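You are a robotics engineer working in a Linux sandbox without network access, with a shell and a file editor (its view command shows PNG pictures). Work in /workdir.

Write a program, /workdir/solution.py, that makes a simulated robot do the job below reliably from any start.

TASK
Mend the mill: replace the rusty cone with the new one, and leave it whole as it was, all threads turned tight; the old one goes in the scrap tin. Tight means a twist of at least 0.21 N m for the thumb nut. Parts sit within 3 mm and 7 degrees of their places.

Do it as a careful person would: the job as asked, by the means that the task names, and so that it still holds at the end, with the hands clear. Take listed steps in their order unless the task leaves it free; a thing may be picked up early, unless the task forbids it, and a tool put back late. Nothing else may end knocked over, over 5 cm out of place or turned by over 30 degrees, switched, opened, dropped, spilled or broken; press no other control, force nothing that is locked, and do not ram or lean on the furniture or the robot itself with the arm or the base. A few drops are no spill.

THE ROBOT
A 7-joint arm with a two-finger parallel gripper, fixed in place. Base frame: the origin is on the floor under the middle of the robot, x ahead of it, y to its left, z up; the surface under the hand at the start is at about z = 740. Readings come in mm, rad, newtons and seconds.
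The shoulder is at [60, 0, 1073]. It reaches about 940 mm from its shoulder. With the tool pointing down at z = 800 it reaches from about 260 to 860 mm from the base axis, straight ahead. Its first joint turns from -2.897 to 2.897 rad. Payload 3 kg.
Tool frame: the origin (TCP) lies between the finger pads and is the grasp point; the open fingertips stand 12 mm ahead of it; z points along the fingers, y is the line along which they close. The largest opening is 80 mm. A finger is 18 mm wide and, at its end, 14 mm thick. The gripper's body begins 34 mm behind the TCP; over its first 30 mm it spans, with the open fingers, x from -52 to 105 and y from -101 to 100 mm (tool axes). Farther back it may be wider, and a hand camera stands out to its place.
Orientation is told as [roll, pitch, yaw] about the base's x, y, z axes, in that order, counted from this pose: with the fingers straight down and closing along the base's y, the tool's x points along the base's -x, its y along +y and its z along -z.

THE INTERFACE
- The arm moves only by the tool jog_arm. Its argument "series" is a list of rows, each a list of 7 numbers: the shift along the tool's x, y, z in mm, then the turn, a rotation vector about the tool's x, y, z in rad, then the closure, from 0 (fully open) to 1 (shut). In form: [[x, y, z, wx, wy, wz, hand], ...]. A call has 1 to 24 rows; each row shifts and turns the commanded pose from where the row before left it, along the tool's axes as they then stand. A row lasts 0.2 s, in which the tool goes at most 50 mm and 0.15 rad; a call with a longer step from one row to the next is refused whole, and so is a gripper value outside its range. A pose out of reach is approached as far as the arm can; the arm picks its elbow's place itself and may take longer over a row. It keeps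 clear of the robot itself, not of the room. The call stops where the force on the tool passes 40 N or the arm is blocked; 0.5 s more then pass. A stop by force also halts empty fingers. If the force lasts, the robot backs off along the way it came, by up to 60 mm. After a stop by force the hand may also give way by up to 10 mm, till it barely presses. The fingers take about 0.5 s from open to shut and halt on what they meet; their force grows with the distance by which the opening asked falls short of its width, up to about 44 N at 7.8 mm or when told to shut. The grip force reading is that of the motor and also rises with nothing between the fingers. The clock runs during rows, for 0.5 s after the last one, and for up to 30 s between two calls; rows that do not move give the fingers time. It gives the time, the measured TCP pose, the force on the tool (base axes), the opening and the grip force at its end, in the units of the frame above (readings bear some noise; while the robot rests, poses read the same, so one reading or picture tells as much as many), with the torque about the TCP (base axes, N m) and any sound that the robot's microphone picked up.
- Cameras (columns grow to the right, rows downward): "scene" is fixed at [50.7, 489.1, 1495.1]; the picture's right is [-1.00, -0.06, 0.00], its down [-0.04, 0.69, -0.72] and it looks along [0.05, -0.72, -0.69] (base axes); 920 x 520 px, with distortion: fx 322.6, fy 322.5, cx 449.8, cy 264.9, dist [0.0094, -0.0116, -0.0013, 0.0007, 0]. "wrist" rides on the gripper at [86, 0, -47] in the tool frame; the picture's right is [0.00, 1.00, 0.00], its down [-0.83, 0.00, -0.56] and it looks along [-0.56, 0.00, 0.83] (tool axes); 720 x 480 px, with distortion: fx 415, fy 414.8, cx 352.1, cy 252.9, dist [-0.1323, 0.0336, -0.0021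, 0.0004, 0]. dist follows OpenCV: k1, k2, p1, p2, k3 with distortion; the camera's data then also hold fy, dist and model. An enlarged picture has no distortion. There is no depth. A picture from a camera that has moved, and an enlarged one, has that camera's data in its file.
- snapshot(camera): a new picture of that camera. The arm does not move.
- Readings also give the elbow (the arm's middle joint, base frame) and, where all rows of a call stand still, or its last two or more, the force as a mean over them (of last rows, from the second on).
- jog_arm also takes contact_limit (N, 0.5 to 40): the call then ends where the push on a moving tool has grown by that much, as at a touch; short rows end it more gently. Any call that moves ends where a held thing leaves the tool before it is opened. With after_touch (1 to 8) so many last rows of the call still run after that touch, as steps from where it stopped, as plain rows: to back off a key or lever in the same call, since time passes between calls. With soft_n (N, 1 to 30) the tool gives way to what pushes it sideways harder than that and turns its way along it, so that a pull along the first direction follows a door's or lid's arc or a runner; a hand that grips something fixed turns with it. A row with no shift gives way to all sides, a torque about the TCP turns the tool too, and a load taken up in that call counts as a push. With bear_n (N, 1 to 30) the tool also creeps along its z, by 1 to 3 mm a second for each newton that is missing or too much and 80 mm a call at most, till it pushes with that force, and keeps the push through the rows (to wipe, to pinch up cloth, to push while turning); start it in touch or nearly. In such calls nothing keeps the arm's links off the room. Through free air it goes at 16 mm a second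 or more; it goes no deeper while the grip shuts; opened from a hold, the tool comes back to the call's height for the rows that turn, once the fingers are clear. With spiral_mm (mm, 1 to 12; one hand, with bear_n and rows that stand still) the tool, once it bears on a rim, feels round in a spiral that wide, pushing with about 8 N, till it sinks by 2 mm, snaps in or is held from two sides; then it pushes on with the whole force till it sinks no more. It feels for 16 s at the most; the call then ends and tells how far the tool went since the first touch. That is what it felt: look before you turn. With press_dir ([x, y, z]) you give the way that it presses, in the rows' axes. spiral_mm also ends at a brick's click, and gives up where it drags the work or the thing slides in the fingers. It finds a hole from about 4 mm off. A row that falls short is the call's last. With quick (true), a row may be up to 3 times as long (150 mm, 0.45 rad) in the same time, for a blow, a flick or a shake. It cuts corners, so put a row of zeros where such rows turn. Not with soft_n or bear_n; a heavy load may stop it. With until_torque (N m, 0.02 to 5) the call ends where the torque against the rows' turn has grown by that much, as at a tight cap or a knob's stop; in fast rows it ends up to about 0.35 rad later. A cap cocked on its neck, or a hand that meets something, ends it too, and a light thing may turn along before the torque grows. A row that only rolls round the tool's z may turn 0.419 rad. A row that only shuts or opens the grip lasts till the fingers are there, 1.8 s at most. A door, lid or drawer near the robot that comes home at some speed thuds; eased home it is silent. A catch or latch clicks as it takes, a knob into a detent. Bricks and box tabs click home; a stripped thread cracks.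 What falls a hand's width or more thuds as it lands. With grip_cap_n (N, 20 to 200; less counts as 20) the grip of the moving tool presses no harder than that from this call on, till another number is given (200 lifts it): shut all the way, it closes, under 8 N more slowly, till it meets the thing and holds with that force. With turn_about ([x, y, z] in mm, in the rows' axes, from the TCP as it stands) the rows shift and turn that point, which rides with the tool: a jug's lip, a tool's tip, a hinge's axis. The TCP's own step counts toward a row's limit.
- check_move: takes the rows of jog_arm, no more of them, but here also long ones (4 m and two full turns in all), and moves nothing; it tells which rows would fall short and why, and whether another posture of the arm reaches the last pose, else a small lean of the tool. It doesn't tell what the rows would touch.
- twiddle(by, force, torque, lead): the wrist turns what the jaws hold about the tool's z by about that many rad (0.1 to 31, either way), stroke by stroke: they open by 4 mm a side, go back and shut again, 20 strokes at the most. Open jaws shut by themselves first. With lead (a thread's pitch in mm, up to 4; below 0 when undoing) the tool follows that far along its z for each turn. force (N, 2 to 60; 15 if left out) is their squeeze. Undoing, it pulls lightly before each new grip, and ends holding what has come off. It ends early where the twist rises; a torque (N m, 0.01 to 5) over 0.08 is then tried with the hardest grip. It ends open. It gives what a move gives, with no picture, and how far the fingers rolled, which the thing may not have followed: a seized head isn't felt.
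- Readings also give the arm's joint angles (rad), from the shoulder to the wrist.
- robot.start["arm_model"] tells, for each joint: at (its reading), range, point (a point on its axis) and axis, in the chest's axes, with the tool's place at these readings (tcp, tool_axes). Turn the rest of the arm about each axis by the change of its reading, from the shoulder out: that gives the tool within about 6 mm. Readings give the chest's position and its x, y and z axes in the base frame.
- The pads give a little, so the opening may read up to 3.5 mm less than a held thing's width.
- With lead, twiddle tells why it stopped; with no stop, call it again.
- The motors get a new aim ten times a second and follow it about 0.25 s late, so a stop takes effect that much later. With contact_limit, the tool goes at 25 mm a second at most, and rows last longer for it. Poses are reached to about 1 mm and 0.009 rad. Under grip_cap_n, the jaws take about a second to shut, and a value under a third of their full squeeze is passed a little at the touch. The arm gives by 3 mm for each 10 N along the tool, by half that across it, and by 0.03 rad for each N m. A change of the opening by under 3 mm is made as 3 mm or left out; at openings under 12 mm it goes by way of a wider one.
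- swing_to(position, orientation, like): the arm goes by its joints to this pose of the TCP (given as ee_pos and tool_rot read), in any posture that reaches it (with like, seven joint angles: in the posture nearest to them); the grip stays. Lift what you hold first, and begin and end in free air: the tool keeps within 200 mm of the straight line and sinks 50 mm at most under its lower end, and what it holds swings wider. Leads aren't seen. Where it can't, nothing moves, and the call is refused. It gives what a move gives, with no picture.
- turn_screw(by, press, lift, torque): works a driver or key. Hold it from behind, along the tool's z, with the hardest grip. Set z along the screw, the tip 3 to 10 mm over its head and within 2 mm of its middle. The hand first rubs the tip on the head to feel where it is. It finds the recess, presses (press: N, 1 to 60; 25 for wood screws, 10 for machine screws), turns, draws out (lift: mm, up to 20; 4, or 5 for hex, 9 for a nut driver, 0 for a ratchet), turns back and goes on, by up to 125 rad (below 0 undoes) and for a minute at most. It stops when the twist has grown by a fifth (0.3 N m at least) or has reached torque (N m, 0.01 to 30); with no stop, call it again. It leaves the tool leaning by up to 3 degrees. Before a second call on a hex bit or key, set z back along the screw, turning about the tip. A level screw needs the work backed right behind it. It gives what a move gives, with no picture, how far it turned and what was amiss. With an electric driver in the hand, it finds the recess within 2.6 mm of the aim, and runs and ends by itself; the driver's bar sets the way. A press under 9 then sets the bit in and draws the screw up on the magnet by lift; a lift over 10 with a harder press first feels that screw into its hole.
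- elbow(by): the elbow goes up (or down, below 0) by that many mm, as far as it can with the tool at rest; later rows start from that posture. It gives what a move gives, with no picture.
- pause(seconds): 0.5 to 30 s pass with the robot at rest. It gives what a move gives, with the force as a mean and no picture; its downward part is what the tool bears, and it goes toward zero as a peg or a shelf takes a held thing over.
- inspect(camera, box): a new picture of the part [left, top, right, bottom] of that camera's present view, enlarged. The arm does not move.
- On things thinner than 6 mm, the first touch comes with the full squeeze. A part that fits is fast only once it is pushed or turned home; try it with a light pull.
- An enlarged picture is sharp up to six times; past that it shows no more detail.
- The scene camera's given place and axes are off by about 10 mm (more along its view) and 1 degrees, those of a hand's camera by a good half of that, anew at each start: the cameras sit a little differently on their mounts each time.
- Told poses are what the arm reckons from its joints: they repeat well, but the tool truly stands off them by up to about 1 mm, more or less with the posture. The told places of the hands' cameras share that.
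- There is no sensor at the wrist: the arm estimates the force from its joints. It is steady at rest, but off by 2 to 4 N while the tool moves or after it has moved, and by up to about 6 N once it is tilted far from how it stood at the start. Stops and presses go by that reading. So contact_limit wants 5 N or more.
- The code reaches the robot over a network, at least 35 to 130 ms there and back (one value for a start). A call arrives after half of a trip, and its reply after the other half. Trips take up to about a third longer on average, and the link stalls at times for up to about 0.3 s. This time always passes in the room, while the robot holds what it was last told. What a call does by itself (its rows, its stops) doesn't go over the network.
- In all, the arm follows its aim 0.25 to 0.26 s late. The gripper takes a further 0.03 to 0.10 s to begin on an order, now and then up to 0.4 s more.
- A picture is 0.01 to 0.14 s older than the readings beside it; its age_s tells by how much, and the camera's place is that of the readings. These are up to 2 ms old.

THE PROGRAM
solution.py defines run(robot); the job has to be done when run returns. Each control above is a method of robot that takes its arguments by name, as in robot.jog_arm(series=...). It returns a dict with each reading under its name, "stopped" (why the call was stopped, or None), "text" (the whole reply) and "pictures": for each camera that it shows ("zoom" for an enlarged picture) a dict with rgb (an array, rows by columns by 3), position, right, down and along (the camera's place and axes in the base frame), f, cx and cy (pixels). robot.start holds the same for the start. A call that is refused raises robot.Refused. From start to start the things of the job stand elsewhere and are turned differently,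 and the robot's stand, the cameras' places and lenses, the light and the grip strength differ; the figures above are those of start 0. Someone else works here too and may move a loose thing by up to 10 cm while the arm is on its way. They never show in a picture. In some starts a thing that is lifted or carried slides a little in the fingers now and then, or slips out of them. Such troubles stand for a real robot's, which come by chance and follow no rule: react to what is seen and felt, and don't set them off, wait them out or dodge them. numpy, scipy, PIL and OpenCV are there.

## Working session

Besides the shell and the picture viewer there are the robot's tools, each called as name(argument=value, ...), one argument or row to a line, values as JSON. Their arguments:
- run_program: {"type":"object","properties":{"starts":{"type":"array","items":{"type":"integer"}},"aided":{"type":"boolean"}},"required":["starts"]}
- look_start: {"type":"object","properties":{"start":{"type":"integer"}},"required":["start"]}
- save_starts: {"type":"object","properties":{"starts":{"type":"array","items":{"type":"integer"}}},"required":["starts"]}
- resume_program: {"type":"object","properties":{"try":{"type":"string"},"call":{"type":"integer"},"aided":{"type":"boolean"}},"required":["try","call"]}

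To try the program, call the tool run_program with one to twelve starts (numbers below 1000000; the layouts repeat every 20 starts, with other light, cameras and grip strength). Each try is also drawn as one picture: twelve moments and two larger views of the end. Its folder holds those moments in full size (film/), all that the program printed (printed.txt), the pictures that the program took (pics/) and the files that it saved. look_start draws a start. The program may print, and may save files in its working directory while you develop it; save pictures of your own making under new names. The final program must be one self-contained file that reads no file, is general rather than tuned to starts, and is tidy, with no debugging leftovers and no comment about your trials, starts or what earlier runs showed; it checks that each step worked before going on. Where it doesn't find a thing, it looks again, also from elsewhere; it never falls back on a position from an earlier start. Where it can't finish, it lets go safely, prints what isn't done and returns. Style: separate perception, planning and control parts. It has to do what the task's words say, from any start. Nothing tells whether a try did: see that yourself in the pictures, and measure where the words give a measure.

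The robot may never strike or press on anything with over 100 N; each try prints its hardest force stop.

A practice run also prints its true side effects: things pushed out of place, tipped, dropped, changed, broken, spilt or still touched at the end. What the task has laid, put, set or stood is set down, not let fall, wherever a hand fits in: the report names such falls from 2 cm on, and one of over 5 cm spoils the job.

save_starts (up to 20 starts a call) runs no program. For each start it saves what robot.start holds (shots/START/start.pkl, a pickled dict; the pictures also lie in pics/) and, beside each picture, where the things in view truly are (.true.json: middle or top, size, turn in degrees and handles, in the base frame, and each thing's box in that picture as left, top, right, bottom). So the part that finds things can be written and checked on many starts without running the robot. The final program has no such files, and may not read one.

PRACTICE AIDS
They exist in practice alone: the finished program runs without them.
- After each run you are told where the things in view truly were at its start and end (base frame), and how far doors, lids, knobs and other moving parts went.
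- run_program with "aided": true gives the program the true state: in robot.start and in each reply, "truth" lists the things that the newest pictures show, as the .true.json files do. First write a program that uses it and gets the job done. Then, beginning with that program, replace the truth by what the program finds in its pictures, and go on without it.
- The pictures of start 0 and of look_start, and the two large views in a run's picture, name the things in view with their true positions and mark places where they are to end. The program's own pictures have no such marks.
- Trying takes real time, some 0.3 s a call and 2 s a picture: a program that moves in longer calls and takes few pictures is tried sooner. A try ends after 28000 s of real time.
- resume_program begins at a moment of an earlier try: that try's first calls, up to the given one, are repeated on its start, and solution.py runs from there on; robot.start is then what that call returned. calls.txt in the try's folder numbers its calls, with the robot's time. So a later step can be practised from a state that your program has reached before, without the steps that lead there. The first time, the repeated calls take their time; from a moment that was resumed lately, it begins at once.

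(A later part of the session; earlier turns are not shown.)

```bash
cd /workdir; cat src/3_plan.py
```

```text
# ======================================================================================
# Planning
# ======================================================================================
# A stance of the hand is (x, y, z, yaw, lean, roll): the middle of its pads and how it is turned.

SHOULDER = np.array([60.0, 0.0, 1073.0])
UPPER_ARM, FOREARM, FOREARM_KINK, WRIST_OFFSET, WRIST_BACK = 326.6, 392.8, 0.21, 88.0, 207.0
MID_TWIST = 0.785              # yaw against the arm's heading in the middle of the last joint's range
CAMERA, SIGHT = np.array([86.0, 0.0, -47.0]), np.array([-0.49, 0.0, 0.872])
POINTING_DOWN = frame(turn=(0, np.pi, 0))
TURNS = span(-np.pi, np.pi, np.pi / 12)[1:]
LEANS = np.radians([-30, -20, -10, -4, 0, 4, 8, 15, 30, 42, 50, 58])
DEEPEST = SHAFT_TOP - 99       # with the pads any lower, the camera's strut lands on the shaft ...
DODGE = 0.1                    # ... unless the hand rolls this far aside
BALL = Lathe(((26, -44), (50, -15), (50, 15))).surface(12)


def tool_pose(stance):
    x, y, z, yaw, lean, roll = stance
    return (standing(x, y, z, yaw) @ frame(turn=(roll, 0, 0)) @ frame(turn=(0, lean + np.pi, 0))
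            @ frame((0, 0, -PAD_AHEAD)))


def wound(yaw, position):
    """The same yaw, counted as the wrist has to wind to it."""
    middle = heading(position[:3] - SHOULDER) + MID_TWIST
    return middle + wrap(yaw - middle)


def stance_of(tool):
    pads = apply(tool, (0, 0, PAD_AHEAD))
    yaw, roll, lean = Rotation.from_matrix((tool @ POINTING_DOWN)[:3, :3]).as_euler("ZXY")
    return np.array([*pads, wound(yaw, pads), lean, roll])


def stance_at(pads, yaw, lean, roll=0.0):
    return np.array([*pads, wound(yaw, pads), lean, roll])


def raised(stance, by):
    return stance + [0, 0, by, 0, 0, 0]


def between(start, goal, step, turn):
    """Evenly spaced stances after the start, up to the goal."""
    count = max(1, np.linalg.norm((goal - start)[:3]) / step, np.linalg.norm((goal - start)[3:]) / turn)
    return np.linspace(start, goal, int(np.ceil(count)) + 1)[1:]


def turning(start, goal):
    return 0.3 * np.linalg.norm((goal - start)[3:])


def posture(stance):
    """The hand's root, the wrist, the elbow and the forearm's axis when the elbow is up."""
    tool = tool_pose(stance)
    along = tool[:3, 2]
    root = tool[:3, 3] - WRIST_BACK * along
    axis = flat(heading(root - SHOULDER))
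    for _ in range(4):
        offset = axis - (axis @ along) * along
        wrist = root - WRIST_OFFSET * offset / np.linalg.norm(offset)
        line = wrist - SHOULDER
        out, reach = flat(heading(line)), np.linalg.norm(line)
        cosine = (reach ** 2 + FOREARM ** 2 - UPPER_ARM ** 2) / (2 * reach * FOREARM)
        pitch = np.arcsin(line[2] / reach) - np.arccos(min(cosine, 1))
        axis = out * np.cos(pitch - FOREARM_KINK) + UP * np.sin(pitch - FOREARM_KINK)
    return root, wrist, wrist - FOREARM * (out * np.cos(pitch) + UP * np.sin(pitch)), axis


def stretch(stance):
    """How far the arm is toward each of its limits: 0 is at ease, 1 is at the limit."""
    root, wrist, _, axis = posture(stance)
    x, y, z = tool_pose(stance)[:3, :3].T
    reach, bend = np.linalg.norm(wrist - SHOULDER), np.arccos(axis @ z)
    twist = abs(wrap(np.arctan2((wrist - root) @ y, (wrist - root) @ x) - MID_TWIST))
    yaw = stance[3] - heading(stance[:3] - SHOULDER)
    ranges = ((reach, 630, 712), (reach, 360, 270), (bend, 0.7, 0.15), (twist, 2.3, 2.8),
              (yaw, -1.9, -2.3), (yaw, 2.9, 3.5))
    return np.maximum([(value - easy) / (limit - easy) for value, easy, limit in ranges], 0)


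def strain(stance, allowed=1.0):
    """A cost that grows as the arm nears its limits, and is infinite past them."""
    shares = stretch(stance)
    return np.inf if np.any(shares > allowed) else 2 * np.sum(shares ** 2)


def hand_points(opening):
    return np.vstack([skin(HAND, 8), finger(-1, round(opening)), finger(1, round(opening))])


def arm_points(stance, points):
    """Points of the arm's end in the room; `points` are those that ride with the tool."""
    root, wrist, elbow, _ = posture(stance)
    balls = [BALL + centre for centre in (root, wrist, *np.linspace(wrist, elbow, 7)[1:4])]
    return np.vstack([apply(tool_pose(stance), points), *balls])


def lowest(pose, points):
    return apply(pose, points)[:, 2].min()


def cheapest(options, extra):
    """The (cost, option) of least cost, to which extra(option) is added as seldom as will do."""
    best = np.inf, None
    for cost, option in sorted(options, key=lambda entry: entry[0]):
        if cost >= best[0]:
            break
        cost += extra(option)
        if cost < best[0]:
            best = cost, option
    return best


@dataclass
class Load:
    """A part in the fingers."""
    part: Part
    grip: np.ndarray           # its pose in the tool's frame
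    width: float
    for_mill: bool             # whether it is held so that it can be seated

    @property
    def body(self):
        return apply(self.grip, self.part.bulk)

    def depth(self, tool):
        """The heights of the part's and of the hand's lowest point, the latter less a little clearance."""
        return lowest(tool, self.body), lowest(tool, hand_points(self.width)) - 1

    def settings(self):
        """Ways to set the part down, as (cost, lean, where the pads are from the spot at yaw 0).

        The cost counts how far the part is from upright and how far it has yet to sink."""
        righting = wrap(np.arctan2(self.grip[0, 2], -self.grip[2, 2]))
        for lean in (*LEANS, np.clip(righting, LEANS[0], LEANS[-1])):
            tool = tool_pose((0, 0, 0, 0, lean, 0))
            pose = tool @ self.grip
            foot, hand = self.depth(tool)
            gap = max(0.0, foot - hand)
            if gap < 14:
                tilt = np.arccos(np.clip(pose[2, 2], -1, 1))
                yield 3 * tilt + gap / 12, lean, np.array([*-self.part.middle(pose)[:2], gap - foot])


class Room:
    """The free space over the table: for some margins, a map of the heights to stay over."""
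    MARGINS = ((15, 12, 0), (8, 5, 1), (3, 0, 3))      # beside, above, and the cost of having no more

    def __init__(self, scene, without=()):
        self.cell = scene.cell
        heights = np.maximum(scene.clutter(), scene.tops(set(scene.poses) - set(without)))
        self.floors = [scene.table + cv2.dilate(heights + above * (heights > 0), disc(beside))
                       for beside, above, _ in self.MARGINS]

    def shortfall(self, points):
        """How far these points have to rise to be well clear."""
        return max(0.0, (self.floors[0][self.cell(points)] - points[:, 2]).max())

    def cramp(self, points):
        cells = self.cell(points)
        for floor, (_, _, cost) in zip(self.floors, self.MARGINS):
            if np.all(floor[cells] <= points[:, 2] + 0.5):
                return cost
        return np.inf


class Planner:
    """Chooses stances and paths. Those that the arm has failed at are shunned from then on."""

    def __init__(self, scene):
        self.scene = scene
        self.failed = []

    def cost(self, stance, points, room):
        cost = max(strain(stance), strain(raised(stance, 40)))
        if cost < np.inf:
            cost += room.cramp(arm_points(stance, points))
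        return cost + sum(4 for other in self.failed
                          if np.linalg.norm((stance - other) * [1, 1, 0.2, 150, 150, 0]) < 60)

    def hover(self, stance, points, least=25.0):
        """The stance over this one from which the hand is free to travel."""
        return raised(stance, max(least, Room(self.scene).shortfall(arm_points(stance, points))))

    def route(self, start, goal, points, level):
        """The corners of a clear path, or None. With `level` the hand keeps to its lean on the way."""
        room = Room(self.scene)
        middle = (start + goal)[:3] / 2
        allowed = np.maximum(stretch(start) + 0.1, 1.05)
        options = [(0.0, [])]
        for back in (0, 100, 200):
            spot = middle - back * flat(heading(middle - SHOULDER))
            easy = heading(spot - SHOULDER) + MID_TWIST + np.array([-2.3, 2.3])
            for lean in (1,) if level else (1, 0):
                vias = [np.array([*spot, np.clip(end[3], *easy), lean * end[4], 0]) for end in (start, goal)]
                options.append((1 + back / 100, vias))

        def lifted(vias):
            corners = [start, *vias, goal]
            path = np.vstack([between(a, b, 10, 0.06) for a, b in zip(corners, corners[1:])])
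            needs = [(stance[2], room.shortfall(arm_points(stance, points))) for stance in path]
            height = max((z + need for z, need in needs if need > 0.5), default=0)
            return [raised(corner, max(0, height - corner[2])) for corner in corners] + [goal]

        def worst_strain(vias):
            corners = lifted(vias)
            path = np.vstack([between(a, b, 40, 0.15) for a, b in zip(corners, corners[1:])])
            return 0.5 * max(strain(stance, allowed) for stance in path)

        _, vias = cheapest(options, worst_strain)
        return None if vias is None else lifted(vias)

    def vantage(self, target, distance, current, points, wish=None):
        """A stance from which the camera has a free view of a point, turned about as wished."""
        room = Room(self.scene)
        wish = current if wish is None else wish
        sight = CAMERA + span(0, distance - 90, 10)[:, None] * SIGHT
        options = []
        for turn, lean, farther in grid(TURNS, sorted({0.0, LEAN / 2, LEAN, wish[4]}), (0, 30, 70, 130)):
            tool = tool_pose((0, 0, 0, wish[3] + turn, lean, 0))
            stance = stance_at(target - apply(tool, CAMERA + (distance + farther) * SIGHT), wish[3] + turn, lean)
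            options.append((3 * turning(wish, stance) + farther / 100, stance))
        return cheapest(options, lambda stance: self.cost(stance, np.vstack([points, sight]), room))[1]

    # ---- taking a part

    def pinches(self, part, pose, for_mill):
        """Where the pads can close on a part that lies at a pose, as (cost, point, yaw, width)."""
        axis, upright = heading(pose[:, 2]), abs(pose[2, 2]) > 0.97
        for rank, (x, z, width) in enumerate([part.hold] if for_mill else part.handles):
            if not upright:
                yaws = [(0, axis), (0, axis + np.pi)]
            elif part is CRANK and x == 0:
                yaws = [(turn / 2 + abs(skew), heading(pose[:, 0]) + turn + skew)
                        for turn in (0, np.pi) for skew in (-0.2, -0.1, 0, 0.1, 0.2)]
            else:
                yaws = [(0, heading(pose[:, 0]) + turn) for turn in TURNS]
            yield from ((rank / 2 + cost, apply(pose, (x, 0, z)), yaw, width) for cost, yaw in yaws)
        if abs(pose[2, 2]) < 0.2 and part.period == 0:
            across, _, length = np.ptp(part.bulk, axis=0)
            for turn in (-QUARTER, QUARTER):
                yield 3, part.middle(pose) + (across / 2 - 10) * UP, axis + turn, length

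    def taking(self, part, for_mill, current, pose=None):
        """The cost and best (stance, opening, load) for taking a part; for_mill asks for the seating grip."""
        scene = self.scene
        pose = scene.poses[part] if pose is None else pose
        on_shaft = scene.is_on_shaft(pose)
        seating_grip = for_mill or on_shaft
        room = Room(scene, [part, MILL, *scene.parts(SEATED, ON_SHAFT)] if on_shaft else [part])
        level = scene.levels(part.middle(pose)[None])[0]
        own_top = None if seating_grip else scene.table + scene.tops([part])
        options = []
        for cost, pads, yaw, width in self.pinches(part, pose, seating_grip):
            roll = DODGE if on_shaft and pads[2] < scene.table + DEEPEST else 0.0
            for lean in (part.lean,) if seating_grip else LEANS:
                rise = max(0.0, level + 1.5 - lowest(tool_pose((*pads, 0, lean, 0)), finger(1, 0)))
                stance = stance_at(pads + rise * UP, yaw, lean, roll)
                load = Load(part, np.linalg.inv(tool_pose(stance)) @ pose, width, seating_grip)
                options += [(cost + rise / 5 + (18 - spare) / 9 + turning(current, stance),
                             (stance, min(width + spare, 79), load)) for spare in (18, 9)]

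        def extra(option):
            stance, opening, load = option
            cost = self.cost(stance, hand_points(opening), room)
            if cost == np.inf or on_shaft:
                return cost
            if for_mill:
                seating = stance_of(scene.seat(part) @ np.linalg.inv(load.grip))
                return cost + min(strain(seating), np.inf if part is CRANK else 1.5)
            hand = apply(tool_pose(stance), hand_points(opening))
            if np.any(hand[:, 2] < own_top[scene.cell(hand)]):
                return np.inf
            return cost + min((setting[0] for setting in load.settings()), default=np.inf)

        return cheapest(options, extra)

    # ---- putting a part down

    def free_spots(self, part):
        """Spots on the table that have room for a part, with their costs."""
        scene = self.scene
        mill = scene.poses[MILL][:2, 3]
        spots = around(mill, 520, 20)
        free = (scene.clutter() == 0) & (scene.tops(scene.poses) == 0)
        gaps = CELL * cv2.distanceTransform(free.astype(np.uint8), cv2.DIST_L2, 5)[scene.cell(spots)]
        gaps -= np.ptp(part.bulk[:, 0]) / 2
        costs = np.hypot(*(spots - mill).T) / 150 + np.maximum(60 - gaps, 0) / 15
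        costs += np.maximum(np.hypot(*(spots - SHOULDER[:2]).T) - np.hypot(*(mill - SHOULDER[:2])), 0) / 40
        for thing, berth in ((MILL, 160), (TIN, 130), (NEW_CONE, 135)):
            if thing in scene.poses:
                costs += np.maximum(berth - np.hypot(*(spots - scene.middle(thing)[:2]).T), 0) / 10
        return [(cost, np.array([*spot, scene.table])) for cost, spot in zip(costs[gaps > 15], spots[gaps > 15])]

    def putting(self, load, place, current, regrip=False):
        """The best stance for setting a held part down on the table or in the tin, or None.

        With `regrip`, the grip that seats the part has to be possible there afterwards."""
        scene, part = self.scene, load.part
        room = Room(scene)
        points = np.vstack([hand_points(min(load.width + 14, 79)), load.body])
        ways = sorted(load.settings(), key=lambda setting: setting[0])
        if place == IN_TIN:
            spots = [(np.hypot(*offset) / 20, apply(scene.poses[TIN], (*offset, TIN_FLOOR)))
                     for offset in grid(span(-20, 20, 10), span(-20, 20, 10))]
        else:
            spots, ways = self.free_spots(part), ways[:1]
        options = []
        for (tilt_cost, lean, offset), turn in ((way, turn) for way in ways for turn in TURNS):
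            yaw = current[3] + turn
            shift = apply(standing(0, 0, 0, yaw), offset)
            for cost, spot in spots:
                stance = stance_at(spot + shift, yaw, lean)
                options.append((cost + tilt_cost + 0.3 * abs(stance[3] - current[3]), stance))

        def extra(stance):
            cost = self.cost(stance, points, room)
            pose = tool_pose(stance) @ load.grip
            if cost < np.inf and regrip and is_upright(pose):
                cost += max(0.0, self.taking(part, True, stance, pose)[0] - 1.5)
            return cost

        return cheapest(options, extra)[1]

    def seating(self, load, current):
        """The best stance in which a held part would be on its seat, or None."""
        scene, part = self.scene, load.part
        room = Room(scene, [MILL, *scene.parts(SEATED, ON_SHAFT)])
        options = []
        for turn in (0,) if part is CRANK else TURNS:
            stance = stance_of(scene.seat(part) @ frame(turn=(0, 0, turn)) @ np.linalg.inv(load.grip))
            options.append((turning(current, stance) + (turn != 0), stance))
        return cheapest(options, lambda stance: self.cost(stance, hand_points(load.width + 18), room))[1]


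def next_step(scene):
    """The part to move next and the place for it, or None when the mill is mended."""
    mounted = [part for part in (OLD_CONE, *MENDED) if part in scene.parts(SEATED, ON_SHAFT)]
    if OLD_CONE in mounted[:-1]:
        return mounted[-1], ON_TABLE
    if OLD_CONE not in scene.parts(IN_TIN):
        return OLD_CONE, IN_TIN
    for index, part in enumerate(MENDED):
        if part not in scene.parts(SEATED):
            return (mounted[-1], ON_TABLE) if set(mounted) & set(MENDED[index + 1:]) else (part, SEATED)
    return None
```

```bash
cd /workdir; sed -n 1,330p src/4_job.py
```

```text
# ======================================================================================
# Control
# ======================================================================================

TABLE = 740.0
PITCH, THREAD = 1.25, 7.5      # the pitch and the length of the nut's thread
TIGHT = 0.35                   # the twist to which the nut is turned, in N m; 0.21 is asked
SQUEEZE = 30.0
LOOKOUT = np.array([430, 150, TABLE + 360, 0, 0, 0])


class Mishap(Exception):
    """A step went wrong in a way that another try may mend."""


class NoWay(Mishap):
    """A move can't be made, and wasn't begun."""


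class DeadEnd(Exception):
    """The job can't be finished."""


class Arm:
    """Moves in terms of stances. `aim` is the commanded stance, `stance` the measured one."""

    def __init__(self, robot):
        self.robot = robot
        self.aim = None
        self.note(robot.start)
        self.aim = self.stance
        self.closure = float(np.clip(1 - self.width / 80, 0, 1))

    def note(self, reply):
        turn = Rotation.from_euler("xyz", reply["tool_rot"]).as_rotvec()
        self.tool = frame(reply["ee_pos"], turn) @ POINTING_DOWN
        self.stance = stance_of(self.tool)
        if self.aim is not None and abs(self.stance[4]) > 0.1:
            self.stance[3] = self.aim[3] + wrap(self.stance[3] - self.aim[3])
        self.width, self.squeeze = reply["width"], reply["gripper_force"]
        self.joints, self.elbow = reply["joint angles"], reply["elbow"]
        self.stopped = reply["stopped"] or ""
        if self.stopped:
            self.aim = self.stance
        return reply

    def rows(self, stances):
        poses = [tool_pose(stance) for stance in (self.aim, *stances)]
        steps = [np.linalg.inv(a) @ b for a, b in zip(poses, poses[1:])]
        return [[*map(float, step[:3, 3]), *map(float, Rotation.from_matrix(step[:3, :3]).as_rotvec()), self.closure]
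                for step in steps]

    def can_follow(self, corners):
        stances = np.vstack([between(a, b, 150, 0.5) for a, b in zip([self.aim, *corners], corners)])
        return "would fall short" not in self.robot.check_move(series=self.rows(stances)[:24])

    def move(self, goal, step=30.0, **options):
        """Go straight toward a stance; returns why the arm was stopped on the way, if it was."""
        rows = self.rows([*between(self.aim, goal, step, 0.13), goal])
        self.aim = goal
        for first in range(0, len(rows), 24):
            self.note(self.robot.jog_arm(series=rows[first:first + 24], **options))
            if self.stopped:
                break
        return self.stopped

    def go(self, goal, step=30.0, **options):
        """Get to a stance, making up for what the arm falls short by."""
        for _ in range(2):
            if self.move(goal, step, **options):
                raise Mishap(f"the arm was {self.stopped}")
            error = self.stance - goal
            if np.linalg.norm(error[:3]) < 3 and np.abs(error[3:]).max() < 0.03:
                return
            self.aim = self.stance
        raise Mishap("the arm fell short of its aim")

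    def ease(self, goal, limit=9.0):
        """Get to a stance slowly, stopping at any touch; the second leg makes up for the first one's lag."""
        way = np.linalg.norm((goal - self.aim)[:3])
        if way > 14:
            self.go(goal + (self.aim - goal) * 7 / way, 5.0, contact_limit=limit)
        self.aim = self.stance
        self.go(goal, 3.0, contact_limit=limit)

    def feel(self, goal, limit=6.0):
        """Creep toward a stance; True if something was touched on the way."""
        return bool(self.move(goal, 1.3, contact_limit=limit))

    def lift_elbow(self):
        """Keep the elbow over the arm, where it is clear of the furniture."""
        sag = posture(self.stance)[2][2] - self.elbow[2]
        if sag > 25:
            self.note(self.robot.elbow(by=float(sag)))

    def unwind(self):
        """Take up the plain posture, with the upper arm not rolled, at the same pose of the tool."""
        plain = [heading(self.stance - [*SHOULDER, 0, 0, 0]), -0.5, 0.0, self.joints[3], 0.0, *self.joints[5:]]
        turn = Rotation.from_matrix((self.tool @ POINTING_DOWN)[:3, :3]).as_euler("xyz")
        self.note(self.robot.swing_to(position=self.tool[:3, 3].tolist(), orientation=turn.tolist(), like=plain))
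        self.aim = self.stance

    def hand(self, opening, cap=200.0):
        self.closure = float(np.clip(1 - opening / 80, 0, 1))
        self.note(self.robot.jog_arm(series=[[0, 0, 0, 0, 0, 0, self.closure]] * 2, grip_cap_n=cap))

    def holds(self, width):
        return self.closure == 1 and self.squeeze > 5 and -5 < self.width - width < 3

    def twiddle(self, turn, torque):
        """Turn what lies between the jaws along the nut's thread; returns how far the fingers rolled."""
        reply = self.note(self.robot.twiddle(by=turn, lead=float(np.copysign(PITCH, turn)), force=20, torque=torque))
        self.aim = self.stance
        self.closure = 1.0 if self.squeeze > 5 else float(np.clip(1 - self.width / 80, 0, 1))
        return abs(reply["fingers rolled"])

    def search_down(self):
        """Bear down lightly and feel round for the way in."""
        down = [float(v) for v in -self.tool[2, :3]]
        self.note(self.robot.jog_arm(series=[[0, 0, 0, 0, 0, 0, self.closure]] * 3,
                                     bear_n=8, spiral_mm=5, press_dir=down))
        self.aim = self.stance

    def wait(self, seconds):
        self.note(self.robot.pause(seconds=seconds))

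    def picture(self):
        return self.robot.snapshot(camera="wrist")["pictures"]["wrist"]


class Job:
    """The steps of the job, each checked by sight or by feel."""

    def __init__(self, robot):
        self.arm = Arm(robot)
        self.mount = np.eye(4)
        self.scene = self.planner = None
        self.references = []       # the survey's stances and pictures
        self.home = set(STACK)     # parts that are known to be on their seats
        self.load = None           # what the hand holds

    # ---- looking and getting about

    def points(self):
        """Points on the hand and on what it holds, in the tool's frame."""
        hand = hand_points(self.arm.width)
        return np.vstack([hand, self.load.body]) if self.load else hand

    def picture(self, margin=6):
        fingers = [apply(self.arm.tool, finger(side, round(self.arm.width))) for side in (-1, 1)]
        return View(self.arm.picture(), self.mount).without(*fingers, margin=margin)

    def look(self):
        """A picture of the table, which is also added to the map."""
        view = self.picture()
        if self.load:
            self.check_hold()
            view = view.without(apply(self.arm.tool, self.load.body), margin=14)
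        self.scene.add_to_map(view)
        return view

    def check_hold(self):
        if not self.arm.holds(self.load.width):
            raise Mishap(f"the {self.load.part.name} has left the fingers")

    def travel(self, goal):
        corners = self.planner.route(self.arm.aim, goal, self.points(), level=self.load is not None)
        if corners is None or not self.arm.can_follow(corners):
            self.planner.failed.append(goal)
            raise NoWay("the arm has no way there")
        for corner in corners:
            if np.abs((corner - self.arm.aim) * [1, 1, 1, 100, 100, 100]).max() > 1:
                self.arm.go(corner)
                self.arm.lift_elbow()

    def face(self, target, distance, wish=None):
        """Bring the camera to where it has a free view of a point."""
        stance = self.planner.vantage(target, distance, self.arm.aim, self.points(), wish)
        if stance is None:
            raise NoWay("there is no place to look from")
        self.travel(stance)

    def withdraw(self):
        """Rise straight up till the hand and what it holds are free."""
        self.arm.go(self.planner.hover(self.arm.aim, self.points()), 5.0, contact_limit=14.0)

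    def survey(self):
        """Find the mill, calibrate the camera on it, and map the table with the tin and the new cone."""
        for aside in (0, -250, 230, -480):
            self.arm.move(raised(self.arm.aim, max(0, TABLE + 330 - self.arm.aim[2])))
            self.arm.move(LOOKOUT + [0, aside, 0, 0, 0, 0])
            first = self.picture(30)
            spots = around(self.arm.aim[:2] + [190, 0], 520, 6)
            found = search(first, mill_with(STACK), np.column_stack([spots, np.full(len(spots), TABLE)]), 6)
            if found and self.study(first, found[0]):
                return
        raise DeadEnd("the mill was not found")

    def study(self, first, mill):
        """Look round a likely mill and at the table in front of it; False if it isn't the mill."""
        self.scene = Scene(mill)
        self.planner = Planner(self.scene)
        self.scene.add_to_map(first)
        ahead = heading(mill[:3, 3] - SHOULDER)
        middle = mill[:3, 3] + 80 * UP
        stances, views = [self.arm.aim], []
        for target, distance, turn, lean in (
                (mill[:3, 3] + (-220, 170, 0), 450, 0, 0), (mill[:3, 3] + (-220, -170, 0), 450, 0, 0),
                (middle, 350, -1.4, 0), (middle, 300, -1.57, LEAN), (middle, 350, 0, 0),
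                (middle, 350, 1.4, 0), (middle, 300, 1.57, LEAN), (middle, 300, 2.5, LEAN)):
            with suppress(Mishap):
                self.face(target, distance, stance_at(target, ahead + turn, lean))
                stances.append(self.arm.aim)
                views.append(self.picture(30))
        close = views[2:]
        if len(close) < 4:
            return False
        mill = calibrate(close, mill)
        if np.median([support(view, mill_with(STACK).solids, mill)[0] for view in close]) < 0.5:
            self.mount[:] = np.eye(4)
            return False
        self.scene = scene = Scene(mill)
        self.planner = Planner(scene)
        for view in (first, *views):
            scene.add_to_map(view)
        scene.clear_map_under(MILL)
        crank = scene.spot_of(CRANK)
        if not (scene.recognise(close, CRANK, crank) or self.examine(CRANK, crank)):
            raise DeadEnd("the crank was not found")
        scene.crank_turn += scene.crank_error()
        for thing in (TIN, NEW_CONE):
            scene.locate([first, *views], thing)
            if thing not in scene.poses:
                self.find(thing)
            scene.clear_map_under(thing)
        self.references = [(stance, scene.without_parts(view)) for stance, view in zip(stances, [first, *views])]
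        return True

    def examine(self, thing, spot):
        """Look at a spot from several sides; True if the thing is there."""
        views = []
        for turn, lean in ((-1.3, LEAN), (-0.7, 0), (1.0, 0), (2.6, 0)):
            with suppress(NoWay):
                wish = stance_at(spot, heading(spot - SHOULDER) + turn, lean)
                self.face(spot, 220 if isinstance(thing, Part) else 320, wish)
                views.append(self.look())
        return len(views) > 1 and self.scene.recognise(views, thing, spot)

    def suspects(self, thing, last):
        """Go about and yield spots where a missing thing may be, beginning near its last place.

        They are where the table has changed since the survey, where another part could hide such a
        change, or else where something looks like the thing."""
        scene = self.scene

        def distance(reference):
            view = reference[1]
            return np.linalg.norm(view.pixels(np.array([*last[:2], scene.table])) - view.centre)

        for stance, before in sorted(self.references, key=distance):
            with suppress(NoWay):
                self.travel(stance)
                yield from scene.changes(self.look(), before, thing)[:2]
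        if isinstance(thing, Part):
            others = [scene.middle(other) for other in scene.parts(ON_TABLE, ON_BOX, IN_TIN)]
            under = np.array([*last[:2], scene.levels(last[None])[0] + 10])
            spots = [under, *others, thing.middle(scene.seat(thing)) * UP + scene.poses[MILL][:3, 3] * [1, 1, 0]]
            yield from sorted(spots, key=lambda spot: np.linalg.norm(spot - under))[:6]
        if thing in (TIN, NEW_CONE):
            spots = scene.poses[MILL][:3, 3] + grid((-250, 50), (-400, -130, 130, 400), (0,))
            for spot in sorted(spots, key=lambda spot: np.linalg.norm(spot - last)):
                with suppress(NoWay):
                    self.face(spot, 380, stance_at(spot, heading(spot - SHOULDER) - 1.4, LEAN))
                    yield from map(thing.middle, scene.sight(self.look(), thing, spot, 230)[:1])

    def find(self, thing):
        """Look hard for a thing: where it was last seen, and then all over the table."""
        scene = self.scene
        last, tried = self.arm.stance[:3], []
        if thing in scene.poses:
            last = scene.spot_of(thing)
            if self.examine(thing, last) or thing in self.home:
                return
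            if isinstance(thing, Part):
                del scene.poses[thing]
        for spot in self.suspects(thing, last):
            if all(np.linalg.norm(spot - other) > 20 for other in tried):
                tried.append(spot)
                if self.examine(thing, spot):
                    return
        raise DeadEnd(f"the {thing.name} was not found")

    def check(self, thing, view):
        """Bring a thing's pose up to date, finding it anew if need be; True if it was as expected."""
        as_expected = self.scene.confirm(view, thing)
        if not as_expected:
            self.find(thing)
        return as_expected

    def inspect(self, part, wish=None):
        """Take a close look at a part, and at the mill if it is on that.

        The height of a part on the shaft shows only from the side; one that is known to be home isn't doubted."""
        scene = self.scene
        at_mill = scene.is_on_shaft(scene.poses[part])
        trusted = part in self.home and part is not CRANK
        if at_mill and not trusted:
            wish = (self.arm.aim if wish is None else wish) * [1, 1, 1, 1, 0, 0]
        self.face(scene.middle(part), 230 if at_mill else 190, wish)
        view = self.look()
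        if at_mill:
            self.check(MILL, view)
        if not trusted:
            self.check(part, view)

    # ---- taking a part

    def plan_taking(self, part, goal):
        """The (stance, opening, load) for taking a part, if possible so that it can go straight to its goal."""
        for for_mill in (True, False) if goal == SEATED and self.scene.stands(part) else (False,):
            _, plan = self.planner.taking(part, for_mill, self.arm.aim)
            if plan is not None:
                return plan
        return None

    def take(self, part, goal, doubt):
        """Take a part after a fresh look, a hard one if there is doubt, unless it is at its goal."""
        scene = self.scene
        if part not in scene.poses or (doubt and not scene.is_on_shaft(scene.poses[part])):
            self.find(part)
```

```bash
cd /workdir; sed -n 330,620p src/4_job.py
```

```text
            self.find(part)
        else:
            plan = self.plan_taking(part, goal)
            self.inspect(part, plan and plan[0])
        if scene.is_at(part, goal):
            return
        plan = self.plan_taking(part, goal)
        if plan is None:
            self.make_room(part)
        else:
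            self.grasp(*plan)

    def grasp(self, stance, opening, load):
        """Close on a part and lift it clear."""
        scene, arm, part = self.scene, self.arm, load.part
        self.home.discard(part)
        arm.hand(opening)
        self.travel(self.planner.hover(stance, self.points()))
        try:
            arm.ease(stance)
            off = np.linalg.inv(arm.tool) @ tool_pose(stance)
            load.grip = frame((0, -off[1, 3], 0)) @ off @ load.grip
            if part is NUT and scene.is_on_shaft(scene.poses[part]):
                self.unscrew(stance)
            else:
                arm.hand(0, SQUEEZE)
            if not arm.holds(load.width):
                raise Mishap(f"the fingers missed the {part.name}")
        except Mishap:
            self.planner.failed.append(stance)
            raise
        del scene.poses[part]
        self.load = load
        if stance[5]:
            self.roll_back(stance)
        self.withdraw()

    def roll_back(self, stance):
        """Lift a part that was taken with a rolled hand till the hand has room to stand straight."""
        clear = np.array([*stance[:2], self.scene.table + DEEPEST + 2, *stance[3:]])
        self.arm.go(clear, 3.0, contact_limit=14.0)
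        straight = clear * [1, 1, 1, 1, 1, 0]
        self.arm.go(straight, contact_limit=14.0)
        self.load.grip = np.linalg.inv(tool_pose(stance * [1, 1, 1, 1, 1, 0])) @ tool_pose(stance) @ self.load.grip

    def make_room(self, part):
        raise DeadEnd(f"the hand has no room to take the {part.name}")

    def unscrew(self, stance):
        """Turn the nut off its thread; ends holding it."""
        arm = self.arm
        top = self.scene.table + NUT.seat + NUT.hold[1] + THREAD + 1
        turned = 0.0
        for _ in range(6):
            turned += arm.twiddle(-31, 0.6)
            if arm.holds(NUT.hold[2]):
                arm.hand(0, SQUEEZE)
                return
            at_end = turned > 2 * np.pi * THREAD / PITCH or arm.stopped
            arm.hand(NUT.hold[2] + 12)
            centred = np.array([*stance[:2], min(arm.stance[2], top), arm.stance[3], 0, 0])
            arm.ease(centred)
            for _ in range(3 if at_end else 0):
                arm.hand(0, SQUEEZE)
                if not arm.feel(raised(centred, 10), 7.0):
                    return
                arm.hand(NUT.hold[2] + 12)
                arm.ease(centred)
        raise Mishap("the thumb nut does not come off")

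    # ---- putting a part down

    def lower(self, stance):
        """Lower the held part till it touches at about this stance; returns how much higher that was."""
        if not self.arm.move(raised(stance, 9), 5.0, contact_limit=8.0):
            self.arm.feel(raised(stance, -6))
        self.check_hold()
        return self.arm.stance[2] - stance[2]

    def release(self, pose):
        """Let go of the held part, which is to come to rest at this pose."""
        self.scene.poses[self.load.part], self.load = pose, None
        self.open_and_rise()

    def open_and_rise(self):
        self.arm.hand(min(self.arm.width + 14, 80))
        self.withdraw()

    def set_down(self, place, regrip=False):
        """Set the held part down on the table or in the tin, and see where it has come to rest."""
        scene, load, part = self.scene, self.load, self.load.part

        def plan():
            stance = self.planner.putting(load, place, self.arm.aim, regrip)
            if stance is None:
                raise Mishap(f"there is no room to put the {part.name} {place}")
            return stance

        if place == IN_TIN:
            for _ in range(3):
                self.face(scene.middle(TIN), 260, plan())
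                if self.check(TIN, self.look()):
                    break
        stance = plan()
        self.travel(self.planner.hover(stance, self.points()))
        stance[2] += scene.levels(stance[None])[0] - min(load.depth(tool_pose(stance)))
        if self.lower(stance) > 12:
            self.planner.failed.append(stance)
            raise Mishap(f"the {part.name} met something on the way down")
        pose = self.arm.tool @ load.grip
        middle = part.middle(pose)
        if load.for_mill:
            spot = np.array([*middle[:2], scene.levels(middle[None])[0]])
            self.release(part.resting(0.0, heading(pose[:, 0]), spot))
            self.inspect(part)
        else:
            self.release(pose)
            self.find(part)

    def plan_seating(self):
        stance = self.planner.seating(self.load, self.arm.aim)
        if stance is None:
            self.load.for_mill = False
            raise Mishap(f"the {self.load.part.name} can't be seated in this grip")
        return stance

    def seat(self):
        """Put the held part on the shaft and see that it is home."""
        part = self.load.part
        stance = self.start_on_shaft()
        if part is NUT:
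            self.screw_on(stance)
        else:
            self.slide_on(stance)
        self.inspect(part)

    def start_on_shaft(self):
        """Get the held part's bore over the shaft's tip; returns the stance in which it would be home."""
        arm, part = self.arm, self.load.part
        for _ in range(3):
            self.travel(raised(self.planner.hover(self.plan_seating(), self.points()), 10))
            if self.check(MILL, self.look()):
                break
        stance = self.plan_seating()
        meeting = raised(stance, SHAFT_TOP - part.seat - part.entry)
        self.travel(self.planner.hover(stance, self.points()))
        arm.ease(raised(meeting, 9))
        entered = raised(meeting, -4.5 if part is NUT else -7)
        if arm.feel(entered):
            self.work_in(entered)
        return np.array([*arm.aim[:2], *stance[2:]])

    def slide_on(self, stance):
        """Lead the held part down the shaft to its seat and let go of it."""
        scene, arm, part = self.scene, self.arm, self.load.part
        if stance[2] < scene.table + DEEPEST:
            clear = np.array([*stance[:2], scene.table + DEEPEST + 2, *stance[3:]])
            if arm.move(clear, 5.0, contact_limit=8.0):
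                self.work_in(clear)
            stance = np.array([*arm.aim[:2], *stance[2:5], DODGE])
            arm.move(np.array([*arm.aim[:5], DODGE]), contact_limit=14.0)
            self.lower(stance)
        elif self.lower(stance) > 7:
            self.work_in(stance)
        if part is WORM or abs(arm.stance[2] - stance[2]) < 3:
            self.home.add(part)    # the worm's foot can't be seen, but the lid seats only if the worm is home
        self.release(standing(*scene.seat(part)[:3, 3], heading((arm.tool @ self.load.grip)[:, 0])))

    def work_in(self, stance):
        """Work a part that has caught on an edge down to this stance."""
        self.check_hold()
        self.arm.search_down()
        if self.arm.stance[2] > stance[2] + 3.5:
            self.arm.feel(np.array([*self.arm.aim[:2], stance[2] - 2, *self.arm.aim[3:]]))
        if self.arm.stance[2] > stance[2] + 3.5:
            self.load.for_mill = False
            raise Mishap(f"the {self.load.part.name} does not go down the shaft")

    def screw_on(self, stance):
        """Set the held nut on its thread and turn it down till it is tight."""
        arm, seat = self.arm, self.scene.seat(NUT)
        arm.feel(raised(stance, 1.5))
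        self.check_hold()
        self.load, self.scene.poses[NUT] = None, frame(THREAD * UP) @ seat
        height = seat[2, 3] + NUT.hold[1]
        for _ in range(5):
            arm.hand(NUT.hold[2] + 12)
            arm.ease(np.array([*seat[:2, 3], np.clip(arm.stance[2], height, height + THREAD - 1), arm.stance[3], 0, 0]))
            arm.twiddle(31, TIGHT)
            if arm.width < NUT.hold[2] - 5:
                raise Mishap("the thumb nut is not on the shaft")
            if "torque asked" in arm.stopped:
                self.scene.poses[NUT] = seat
                self.open_and_rise()
                return
        raise Mishap("the thumb nut does not get tight")

    # ---- the job

    def recover(self):
        """Get the hand free after a mishap."""
        arm, load = self.arm, self.load
        arm.wait(1.5)
        arm.aim = arm.stance
        if load and not arm.holds(load.width):
            if self.scene.is_on_shaft(arm.tool @ load.grip):
                self.scene.poses[load.part] = self.scene.seat(load.part)
            self.load = None
        if not self.load and arm.closure == 1:
            arm.hand(min(arm.width + 14, 80))
        arm.move(self.planner.hover(arm.aim, self.points(), 0.0), 5.0, contact_limit=14.0)

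    def straighten(self):
        """Unwind the arm, high over the table's near side, if its upper arm has rolled round."""
        if abs(self.arm.joints[2]) > 1.6:
            self.travel(LOOKOUT)
            with suppress(self.arm.robot.Refused):
                self.arm.unwind()

    def bring(self, part, goal):
        """Get a part onto the table, into the tin or onto its seat, by way of the table if need be."""
        doubt = False
        for _ in range(14):
            try:
                if not self.load:
                    self.straighten()
                    self.take(part, goal, doubt)
                doubt = False
                if self.load and goal == SEATED and self.load.for_mill:
                    self.seat()
                elif self.load:
                    self.set_down(IN_TIN if goal == IN_TIN else ON_TABLE, regrip=goal == SEATED)
                if self.scene.is_at(part, goal):
                    return
            except Mishap as mishap:
                print(f"Trying again: {mishap}.")
                doubt = True
                self.recover()
        raise DeadEnd(f"the {part.name} is not {goal}")

    def review(self):
        """Look the finished work over; True if nothing is amiss."""
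        try:
            self.inspect(OLD_CONE)
            self.inspect(NUT)
            self.find(CRANK)
        except Mishap:
            self.recover()
        if self.scene.place_of(CRANK) == ON_SHAFT:
            self.scene.crank_lead -= np.clip(self.scene.crank_error(), -0.1, 0.1)
        return next_step(self.scene) is None

    def mend(self):
        for _ in range(4 * len(STACK)):
            self.bring(*next_step(self.scene))
            if next_step(self.scene) is None and self.review():
                return
        raise DeadEnd("the parts do not stay on their seats")

    def let_go(self):
        """Leave what the hand holds on the table, or else on whatever lies under it."""
        self.recover()
        try:
            if self.load:
                self.set_down(ON_TABLE)
        except (Mishap, DeadEnd):
            self.recover()
        if self.load:
            self.arm.move(raised(self.arm.aim, self.scene.table - self.arm.aim[2]), 5.0, contact_limit=8.0)
            self.scene.poses[self.load.part], self.load = self.arm.tool @ self.load.grip, None
            self.recover()

    def undone(self):
        if self.scene is None:
            return ["everything"]
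        goals = ((OLD_CONE, IN_TIN), *((part, SEATED) for part in MENDED))
        return [f"the {part.name} is not {goal}" for part, goal in goals if part not in self.scene.parts(goal)]


def run(robot):
    job = Job(robot)
    try:
        job.survey()
        job.mend()
        print("The mill is mended and the rusty cone is in the scrap tin.")
    except (DeadEnd, Mishap, robot.Refused) as trouble:
        if job.scene:
            job.let_go()
        print(f"Stopped: {trouble}. Not done: {'; '.join(job.undone())}.")
```

```bash
cd /workdir; sed -n 1,300p src/2_see.py
```

```text
# ======================================================================================
# Perception
# ======================================================================================

def sample(image, pixels):
    """Bilinear values of an image at an array of pixels whose last axis is (column, row)."""
    count = pixels.size // 2
    maps = np.resize(pixels.astype(np.float32), (count // 256 + 1, 256, 2))
    values = cv2.remap(image, maps, None, cv2.INTER_LINEAR).reshape(-1, *image.shape[2:])
    return values[:count].reshape(pixels.shape[:-1] + image.shape[2:])


def against_wood(lab):
    """Hue, saturation and lightness of a picture, relative to those of the table top in it."""
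    light, a, b = np.moveaxis(lab, 2, 0)
    hue, saturation = np.degrees(np.arctan2(b, a)), np.hypot(a, b) / (light + 16)
    wood = (hue > 58) & (hue < 92) & (saturation > 0.18) & (light > 25)
    if not wood.any():
        wood = ~wood
    return (wrap(hue - np.median(hue[wood]), 360), saturation / max(np.median(saturation[wood]), 0.1),
            light / max(np.median(light[wood]), 1))


class View:
    """One wrist picture. `mount` leads from the camera's told pose to its true one."""

    def __init__(self, picture, mount):
        self.rgb = picture["rgb"]
        self.mount = mount
        self.told = frame(picture["position"])
        axes = np.array([picture["right"], picture["down"], picture["along"]]).T
        self.told[:3, :3] = Rotation.from_matrix(axes).as_matrix()
        self.focal = np.array([picture["f"], picture.get("fy", picture["f"])])
        self.centre = np.array([picture["cx"], picture["cy"]])
        self.distortion = np.array(picture.get("dist", [0] * 5), float)
        lab = cv2.cvtColor(self.rgb.astype(np.float32) / 255, cv2.COLOR_RGB2Lab)
        self.lab = cv2.GaussianBlur(lab, (0, 0), 0.8)
        self.colours = against_wood(cv2.GaussianBlur(lab, (0, 0), 1.4))
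        self.clear = np.zeros(self.rgb.shape[:2], np.float32)
        self.clear[3:-3, 3:-3] = 1
        self._fields = {}

    @property
    def pose(self):
        return self.told @ self.mount

    def lens(self, points):
        """Pixels of points given in the camera's frame."""
        x, y = np.moveaxis(points[..., :2] / np.maximum(points[..., 2:], 1.0), -1, 0)
        k1, k2, p1, p2, k3 = self.distortion
        r2 = np.minimum(x * x + y * y, 3.0)
        k = 1 + r2 * (k1 + r2 * (k2 + r2 * k3))
        u = x * k + 2 * p1 * x * y + p2 * (r2 + 2 * x * x)
        v = y * k + 2 * p2 * x * y + p1 * (r2 + 2 * y * y)
        return np.clip(np.stack([u, v], -1) * self.focal + self.centre, -5000, 5000)

    def pixels(self, points):
        return self.lens(apply(np.linalg.inv(self.pose), points))

    def scale(self, point):
        """Pixels to the mm at a point."""
        return self.focal[0] / np.linalg.norm(point - self.pose[:3, 3])

    def without(self, *bodies, margin=3):
        """The same picture, less the parts that these convex clouds of points cover."""
        view = copy(self)
        view.clear, view._fields = self.clear.copy(), {}
        for points in bodies:
            points = apply(np.linalg.inv(self.pose), points)
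            pixels = self.lens(points[points[:, 2] > 10])
            if len(pixels):
                hull = cv2.convexHull(pixels.round().astype(np.int32))
                cv2.fillConvexPoly(view.clear, hull, 0)
                cv2.polylines(view.clear, [hull], True, 0, 2 * margin)
        return view

    def tinted(self, tint):
        """1 where hue, saturation and lightness, taken against the table's, lie in these ranges."""
        inside = [(channel > low) & (channel < high) for channel, (low, high) in zip(self.colours, tint)]
        return np.all(inside, 0) * self.clear

    def edge_field(self, blur):
        """Edge strength (0 to 1) and direction at each pixel, as a vector of twice the angle."""
        if blur not in self._fields:
            gx = cv2.Sobel(self.lab, cv2.CV_32F, 1, 0, scale=1 / 8)
            gy = cv2.Sobel(self.lab, cv2.CV_32F, 0, 1, scale=1 / 8)
            double = np.dstack([(gx * gx - gy * gy).sum(2), 2 * (gx * gy).sum(2)])
            double /= np.linalg.norm(double, axis=2, keepdims=True) + 2.5
            self._fields[blur] = cv2.GaussianBlur(double * self.clear[..., None], (0, 0), blur)
        return self._fields[blur]

    def edge_offsets(self, pixels, normals, reach):
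        """Distance along each normal to the best edge within reach, and trust in it."""
        steps = span(-reach - 1, reach + 1, 0.5)
        sideways = normals[:, None, None, ::-1] * [-1, 1] * np.array([-1.3, 0, 1.3])[:, None]
        strips = pixels[:, None, None] + normals[:, None, None] * steps[:, None, None] + sideways
        colours = sample(self.lab, strips).mean(2)
        slope = np.linalg.norm(colours[:, 2:] - colours[:, :-2], axis=2)
        before, middle, after = slope[:, :-2], slope[:, 1:-1], slope[:, 2:]
        strength = middle ** 2 / (middle ** 2 + 6) * ((middle > before) & (middle >= after))
        best = np.argmax(strength * np.exp(-0.5 * (steps[2:-2] / reach) ** 2), 1)
        a, b, c, trust = (v[np.arange(len(best)), best] for v in (before, middle, after, strength))
        offsets = steps[2:-2][best] + 0.25 * np.clip((c - a) / np.maximum(2 * b - a - c, 1e-6), -1, 1)
        return offsets, trust * (sample(self.clear, pixels) > 0.99)


def image_edges(view, solids, to_camera, spacing=6.0):
    """A body's visible edge points, their pixels and their normals in the picture."""
    eye = np.linalg.inv(to_camera)[:3, 3]
    points, tangents = outline(solids, eye, spacing * np.linalg.norm(eye) / view.focal[0])
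    pixels = view.lens(apply(to_camera, points))
    along = view.lens(apply(to_camera, points + 0.1 * tangents)) - pixels
    along /= np.linalg.norm(along, axis=1, keepdims=True) + 1e-9
    return points, pixels, along[:, ::-1] * [1, -1]


def agreement(view, pixels, normals, blur):
    """How well the picture has an edge at each model pixel: 1 is fully, 0 is chance."""
    nx, ny = normals.T
    return (sample(view.edge_field(blur), pixels) * np.stack([nx * nx - ny * ny, 2 * nx * ny], 1)).sum(-1)


def support(view, solids, pose):
    """The share of a body's outline that the picture confirms, and how much outline that is."""
    _, pixels, normals = image_edges(view, solids, np.linalg.inv(view.pose) @ pose, 3.0)
    visible = sample(view.clear, pixels) > 0.99
    if visible.mean() < 0.25:
        return 0.0, 0
    return agreement(view, pixels[visible], normals[visible], 0.6).mean(), visible.sum()


def match(view, solids, pose, shifts, step):
    """How well a picture's edges suit a pose at each of some shifts, which lie `step` apart."""
    blur = np.clip(round(1.2 * step * view.scale(pose[:3, 3])) / 2, 1, 6)
    points, _, normals = image_edges(view, solids, np.linalg.inv(view.pose) @ pose, 4 + blur)
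    pixels = view.pixels(apply(pose, points) + shifts[:, None])
    visible = sample(view.clear, pixels).sum(1)
    return agreement(view, pixels, normals, blur).sum(1) / np.maximum(visible, 0.6 * len(points))


def sweep(view, solids, pose, shifts, step):
    """The best of some shifts of a pose, and its score."""
    scores = match(view, solids, pose, shifts, step)
    return frame(shifts[np.argmax(scores)]) @ pose, scores.max()


def fit_edges(views, solids, to_camera, freedom, reaches=(6, 4, 2, 2)):
    """Parameters x for which the outline at to_camera(x, view) lies on the pictures' edges.

    `freedom` is the spread expected of each parameter about zero."""
    freedom = np.array(freedom, float)
    x = np.zeros(len(freedom))
    for reach in reaches:
        rows, offsets, trust = [], [], []
        for view in views:
            points, pixels, normals = image_edges(view, solids, to_camera(x, view))
            nudged = [view.lens(apply(to_camera(x + d, view), points)) for d in np.diag(freedom / 100)]
            rows.append(100 * np.stack([((n - pixels) * normals).sum(1) for n in nudged], 1))
            for gathered, new in zip((offsets, trust), view.edge_offsets(pixels, normals, reach)):
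                gathered.append(new)
        rows, offsets, trust = np.vstack(rows), np.hstack(offsets), np.hstack(trust)
        step = np.zeros(len(x))
        for scale in reach * np.array([1, 0.6, 0.4, 0.3, 0.25]):
            weighted = rows.T * trust / (1 + ((offsets - rows @ step) / scale) ** 2) ** 2
            step = np.linalg.solve(weighted @ rows + np.eye(len(x)), weighted @ offsets - x / freedom)
        x = x + step * freedom
    return x


SLIDE = ((5, 0, 0, 0, 0, 0), (0, 5, 0, 0, 0, 0))
RISE = ((0, 0, 5, 0, 0, 0),)
SPIN = ((0, 0, 0, 0, 0, 0.1),)
TIP = ((0, 0, 0, 0.2, 0, 0), (0, 0, 0, 0, 0.2, 0))
PROPPED = (0.35, 0.75, 1.15, 2.0, 2.7)


def refine(views, solids, pose, moves, reaches=(6, 4, 2, 2)):
    """Fit a pose to pictures. `moves` are the ways it may be off, each a shift and a turn."""
    moves = np.array(moves, float)

    def moved(x):
        change = x @ moves
        result = frame(pose[:3, 3] + change[:3], change[3:])
        result[:3, :3] = result[:3, :3] @ pose[:3, :3]
        return result

    return moved(fit_edges(views, solids, lambda x, view: np.linalg.inv(view.pose) @ moved(x),
                           np.ones(len(moves)), reaches))


def marks(view, thing, pose):
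    """The share of a thing's outline that a picture confirms at a pose, and the weight of that sighting.

    The weight grows with the confirmed outline and with how well the thing's tint stands out there."""
    share, length = support(view, thing.shape(pose), pose)
    pixels = view.pixels(apply(pose, thing.bulk[::3]))
    hull = cv2.convexHull(pixels.astype(np.float32))[:, 0]
    rim = np.linspace(hull, np.roll(hull, 1, 0), 5).reshape(-1, 2) - hull.mean(0)
    outside = hull.mean(0) + rim * (1.25 + 4 / (np.linalg.norm(rim, axis=1, keepdims=True) + 1e-6))
    tinted = view.tinted(thing.tint)
    within, beside = (sample(tinted, p).sum() / max(sample(view.clear, p).sum(), 1) for p in (pixels, outside))
    if within < 0.15:
        return 0.0, 0.0
    return share, (share - 0.6 * thing.least) * length * within * (1.2 - beside) ** 2


def evidence(view, thing, pose):
    """How strongly a picture speaks for a thing at a pose; 0 if outline or colour don't fit."""
    share, weight = marks(view, thing, pose)
    return weight if share >= thing.least else 0.0


def settle(view, thing, pose, reaches=(6, 4, 2, 2)):
    """Fit the pose of a thing at rest to a picture."""
    is_round = thing.period == 0 and abs(pose[2, 2]) > 0.99
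    return refine([view], thing.shape(pose), pose, SLIDE if is_round else SLIDE + SPIN, reaches)


def promising(view, thing, spots):
    """Those spots over which the picture has the thing's colour and some edges."""
    size = np.ptp(thing.bulk, axis=0)
    middles = spots + UP * min(size) / 2
    pixels = view.pixels(middles)
    seen = sample(view.clear, pixels) > 0.5
    if not seen.any():
        return spots[seen]
    window = (int(1.2 * size[0] * view.scale(middles[seen].mean(0))),) * 2
    edges = cv2.blur(np.linalg.norm(view.edge_field(0.6), axis=2), window)
    tinted = cv2.blur(view.tinted(thing.tint), window)
    return spots[seen & (sample(tinted, pixels) > thing.cover) & (sample(edges, pixels) > 3 / window[0])]


def guesses(view, thing, spots, step, tilts=None, count=6):
    """Poses at rest over some spots that suit a picture's edges best, a few for each way of resting."""
    spots = promising(view, thing, spots)
    turn = 2 * step / np.ptp(thing.bulk, axis=0).max() * 1.5
    tiles = np.column_stack([(spots[:, :2] - spots[:, :2].min(0, initial=1e6)) // 70, spots[:, 2]])
    for tilt in tilts or thing.tilts:
        coarse = []
        for tile in np.unique(tiles, axis=0):
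            near = spots[(tiles == tile).all(1)]
            for yaw in span(0, thing.period or (2 * np.pi if abs(np.sin(tilt)) > 0.1 else 0), turn):
                pose = thing.resting(tilt, yaw, near.mean(0))
                coarse.append(sweep(view, thing.shape(pose), pose, near - near.mean(0), step))
        for pose, _ in sorted(coarse, key=lambda found: -found[1])[:count]:
            yield settle(view, thing, pose)


def loose_guesses(views, part, spots, step):
    """Poses that suit several pictures, for a part that is propped up or lies on something."""
    for view in views:
        for pose in guesses(view, part, spots, step, part.tilts + PROPPED, 1):
            sight = view.pose[:3, 3] - part.middle(pose)
            lifts = span(-8, 56, 2)[:, None] * sight / sight[2]
            scores = sum(match(each, part.shape(pose), pose, lifts, 3) for each in views)
            yield refine(views, part.shape(pose), frame(lifts[np.argmax(scores)]) @ pose,
                         SLIDE + RISE + SPIN + TIP, (12, 10, 8, 6, 4, 3, 2))


def search(view, thing, spots, step):
    """Poses in which a picture shows a thing upright over some spots, the likeliest first."""
    sightings = [(evidence(view, thing, pose), pose) for pose in guesses(view, thing, spots, step, (0.0,))]
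    return [pose for weight, pose in sorted(sightings, key=lambda found: -found[0]) if weight > 0]


def calibrate(views, mill):
    """Fit the camera's mount, which the views share, and the whole mill's pose to views from all sides."""
    mount, solids = views[0].mount, mill_with(STACK).solids
    shifts = []
    for view in views:
        axes = view.pose[:3, :3]
        shifted, _ = sweep(view, solids, mill, grid(span(-36, 36, 3), span(-36, 36, 3)) @ axes[:, :2].T, 3)
        shifts.append((axes[:, :2].T, axes[:, :2].T @ (shifted - mill)[:3, 3]))
    system = np.vstack([np.hstack([axes[:, :2], -np.eye(2)]) for axes, _ in shifts])
    rough = np.linalg.lstsq(system, np.hstack([shift for _, shift in shifts]), rcond=None)[0]
    mill = frame((*rough[:2], 0)) @ mill
    mount[:] = mount @ frame((*rough[2:], 0))

    def to_camera(x, view):
        return np.linalg.inv(view.pose @ frame(x[:3], x[3:6])) @ mill @ standing(*x[6:])

    x = fit_edges(views, solids, to_camera, (8, 8, 10, 0.015, 0.015, 0.015, 8, 8, 5, 0.05),
                  (14, 12, 10, 8, 6, 4, 3, 2, 2))
    mount[:] = mount @ frame(x[:3], x[3:6])
    return mill @ standing(*x[6:])


CELL = 2.0
SEAT_PLAY, CRANK_PLAY = 2.5, np.radians(5.5)
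WOOD = ((-9, 9), (0.5, 1.4), (0.35, 9))
PLACES = "seated", "on the shaft", "on the box", "in the tin", "on the table"
SEATED, ON_SHAFT, ON_BOX, IN_TIN, ON_TABLE = PLACES


def is_upright(pose):
    return pose[2, 2] > 0.95


def around(centre, radius, step):
    offsets = grid(span(-radius, radius, step), span(-radius, radius, step))
```

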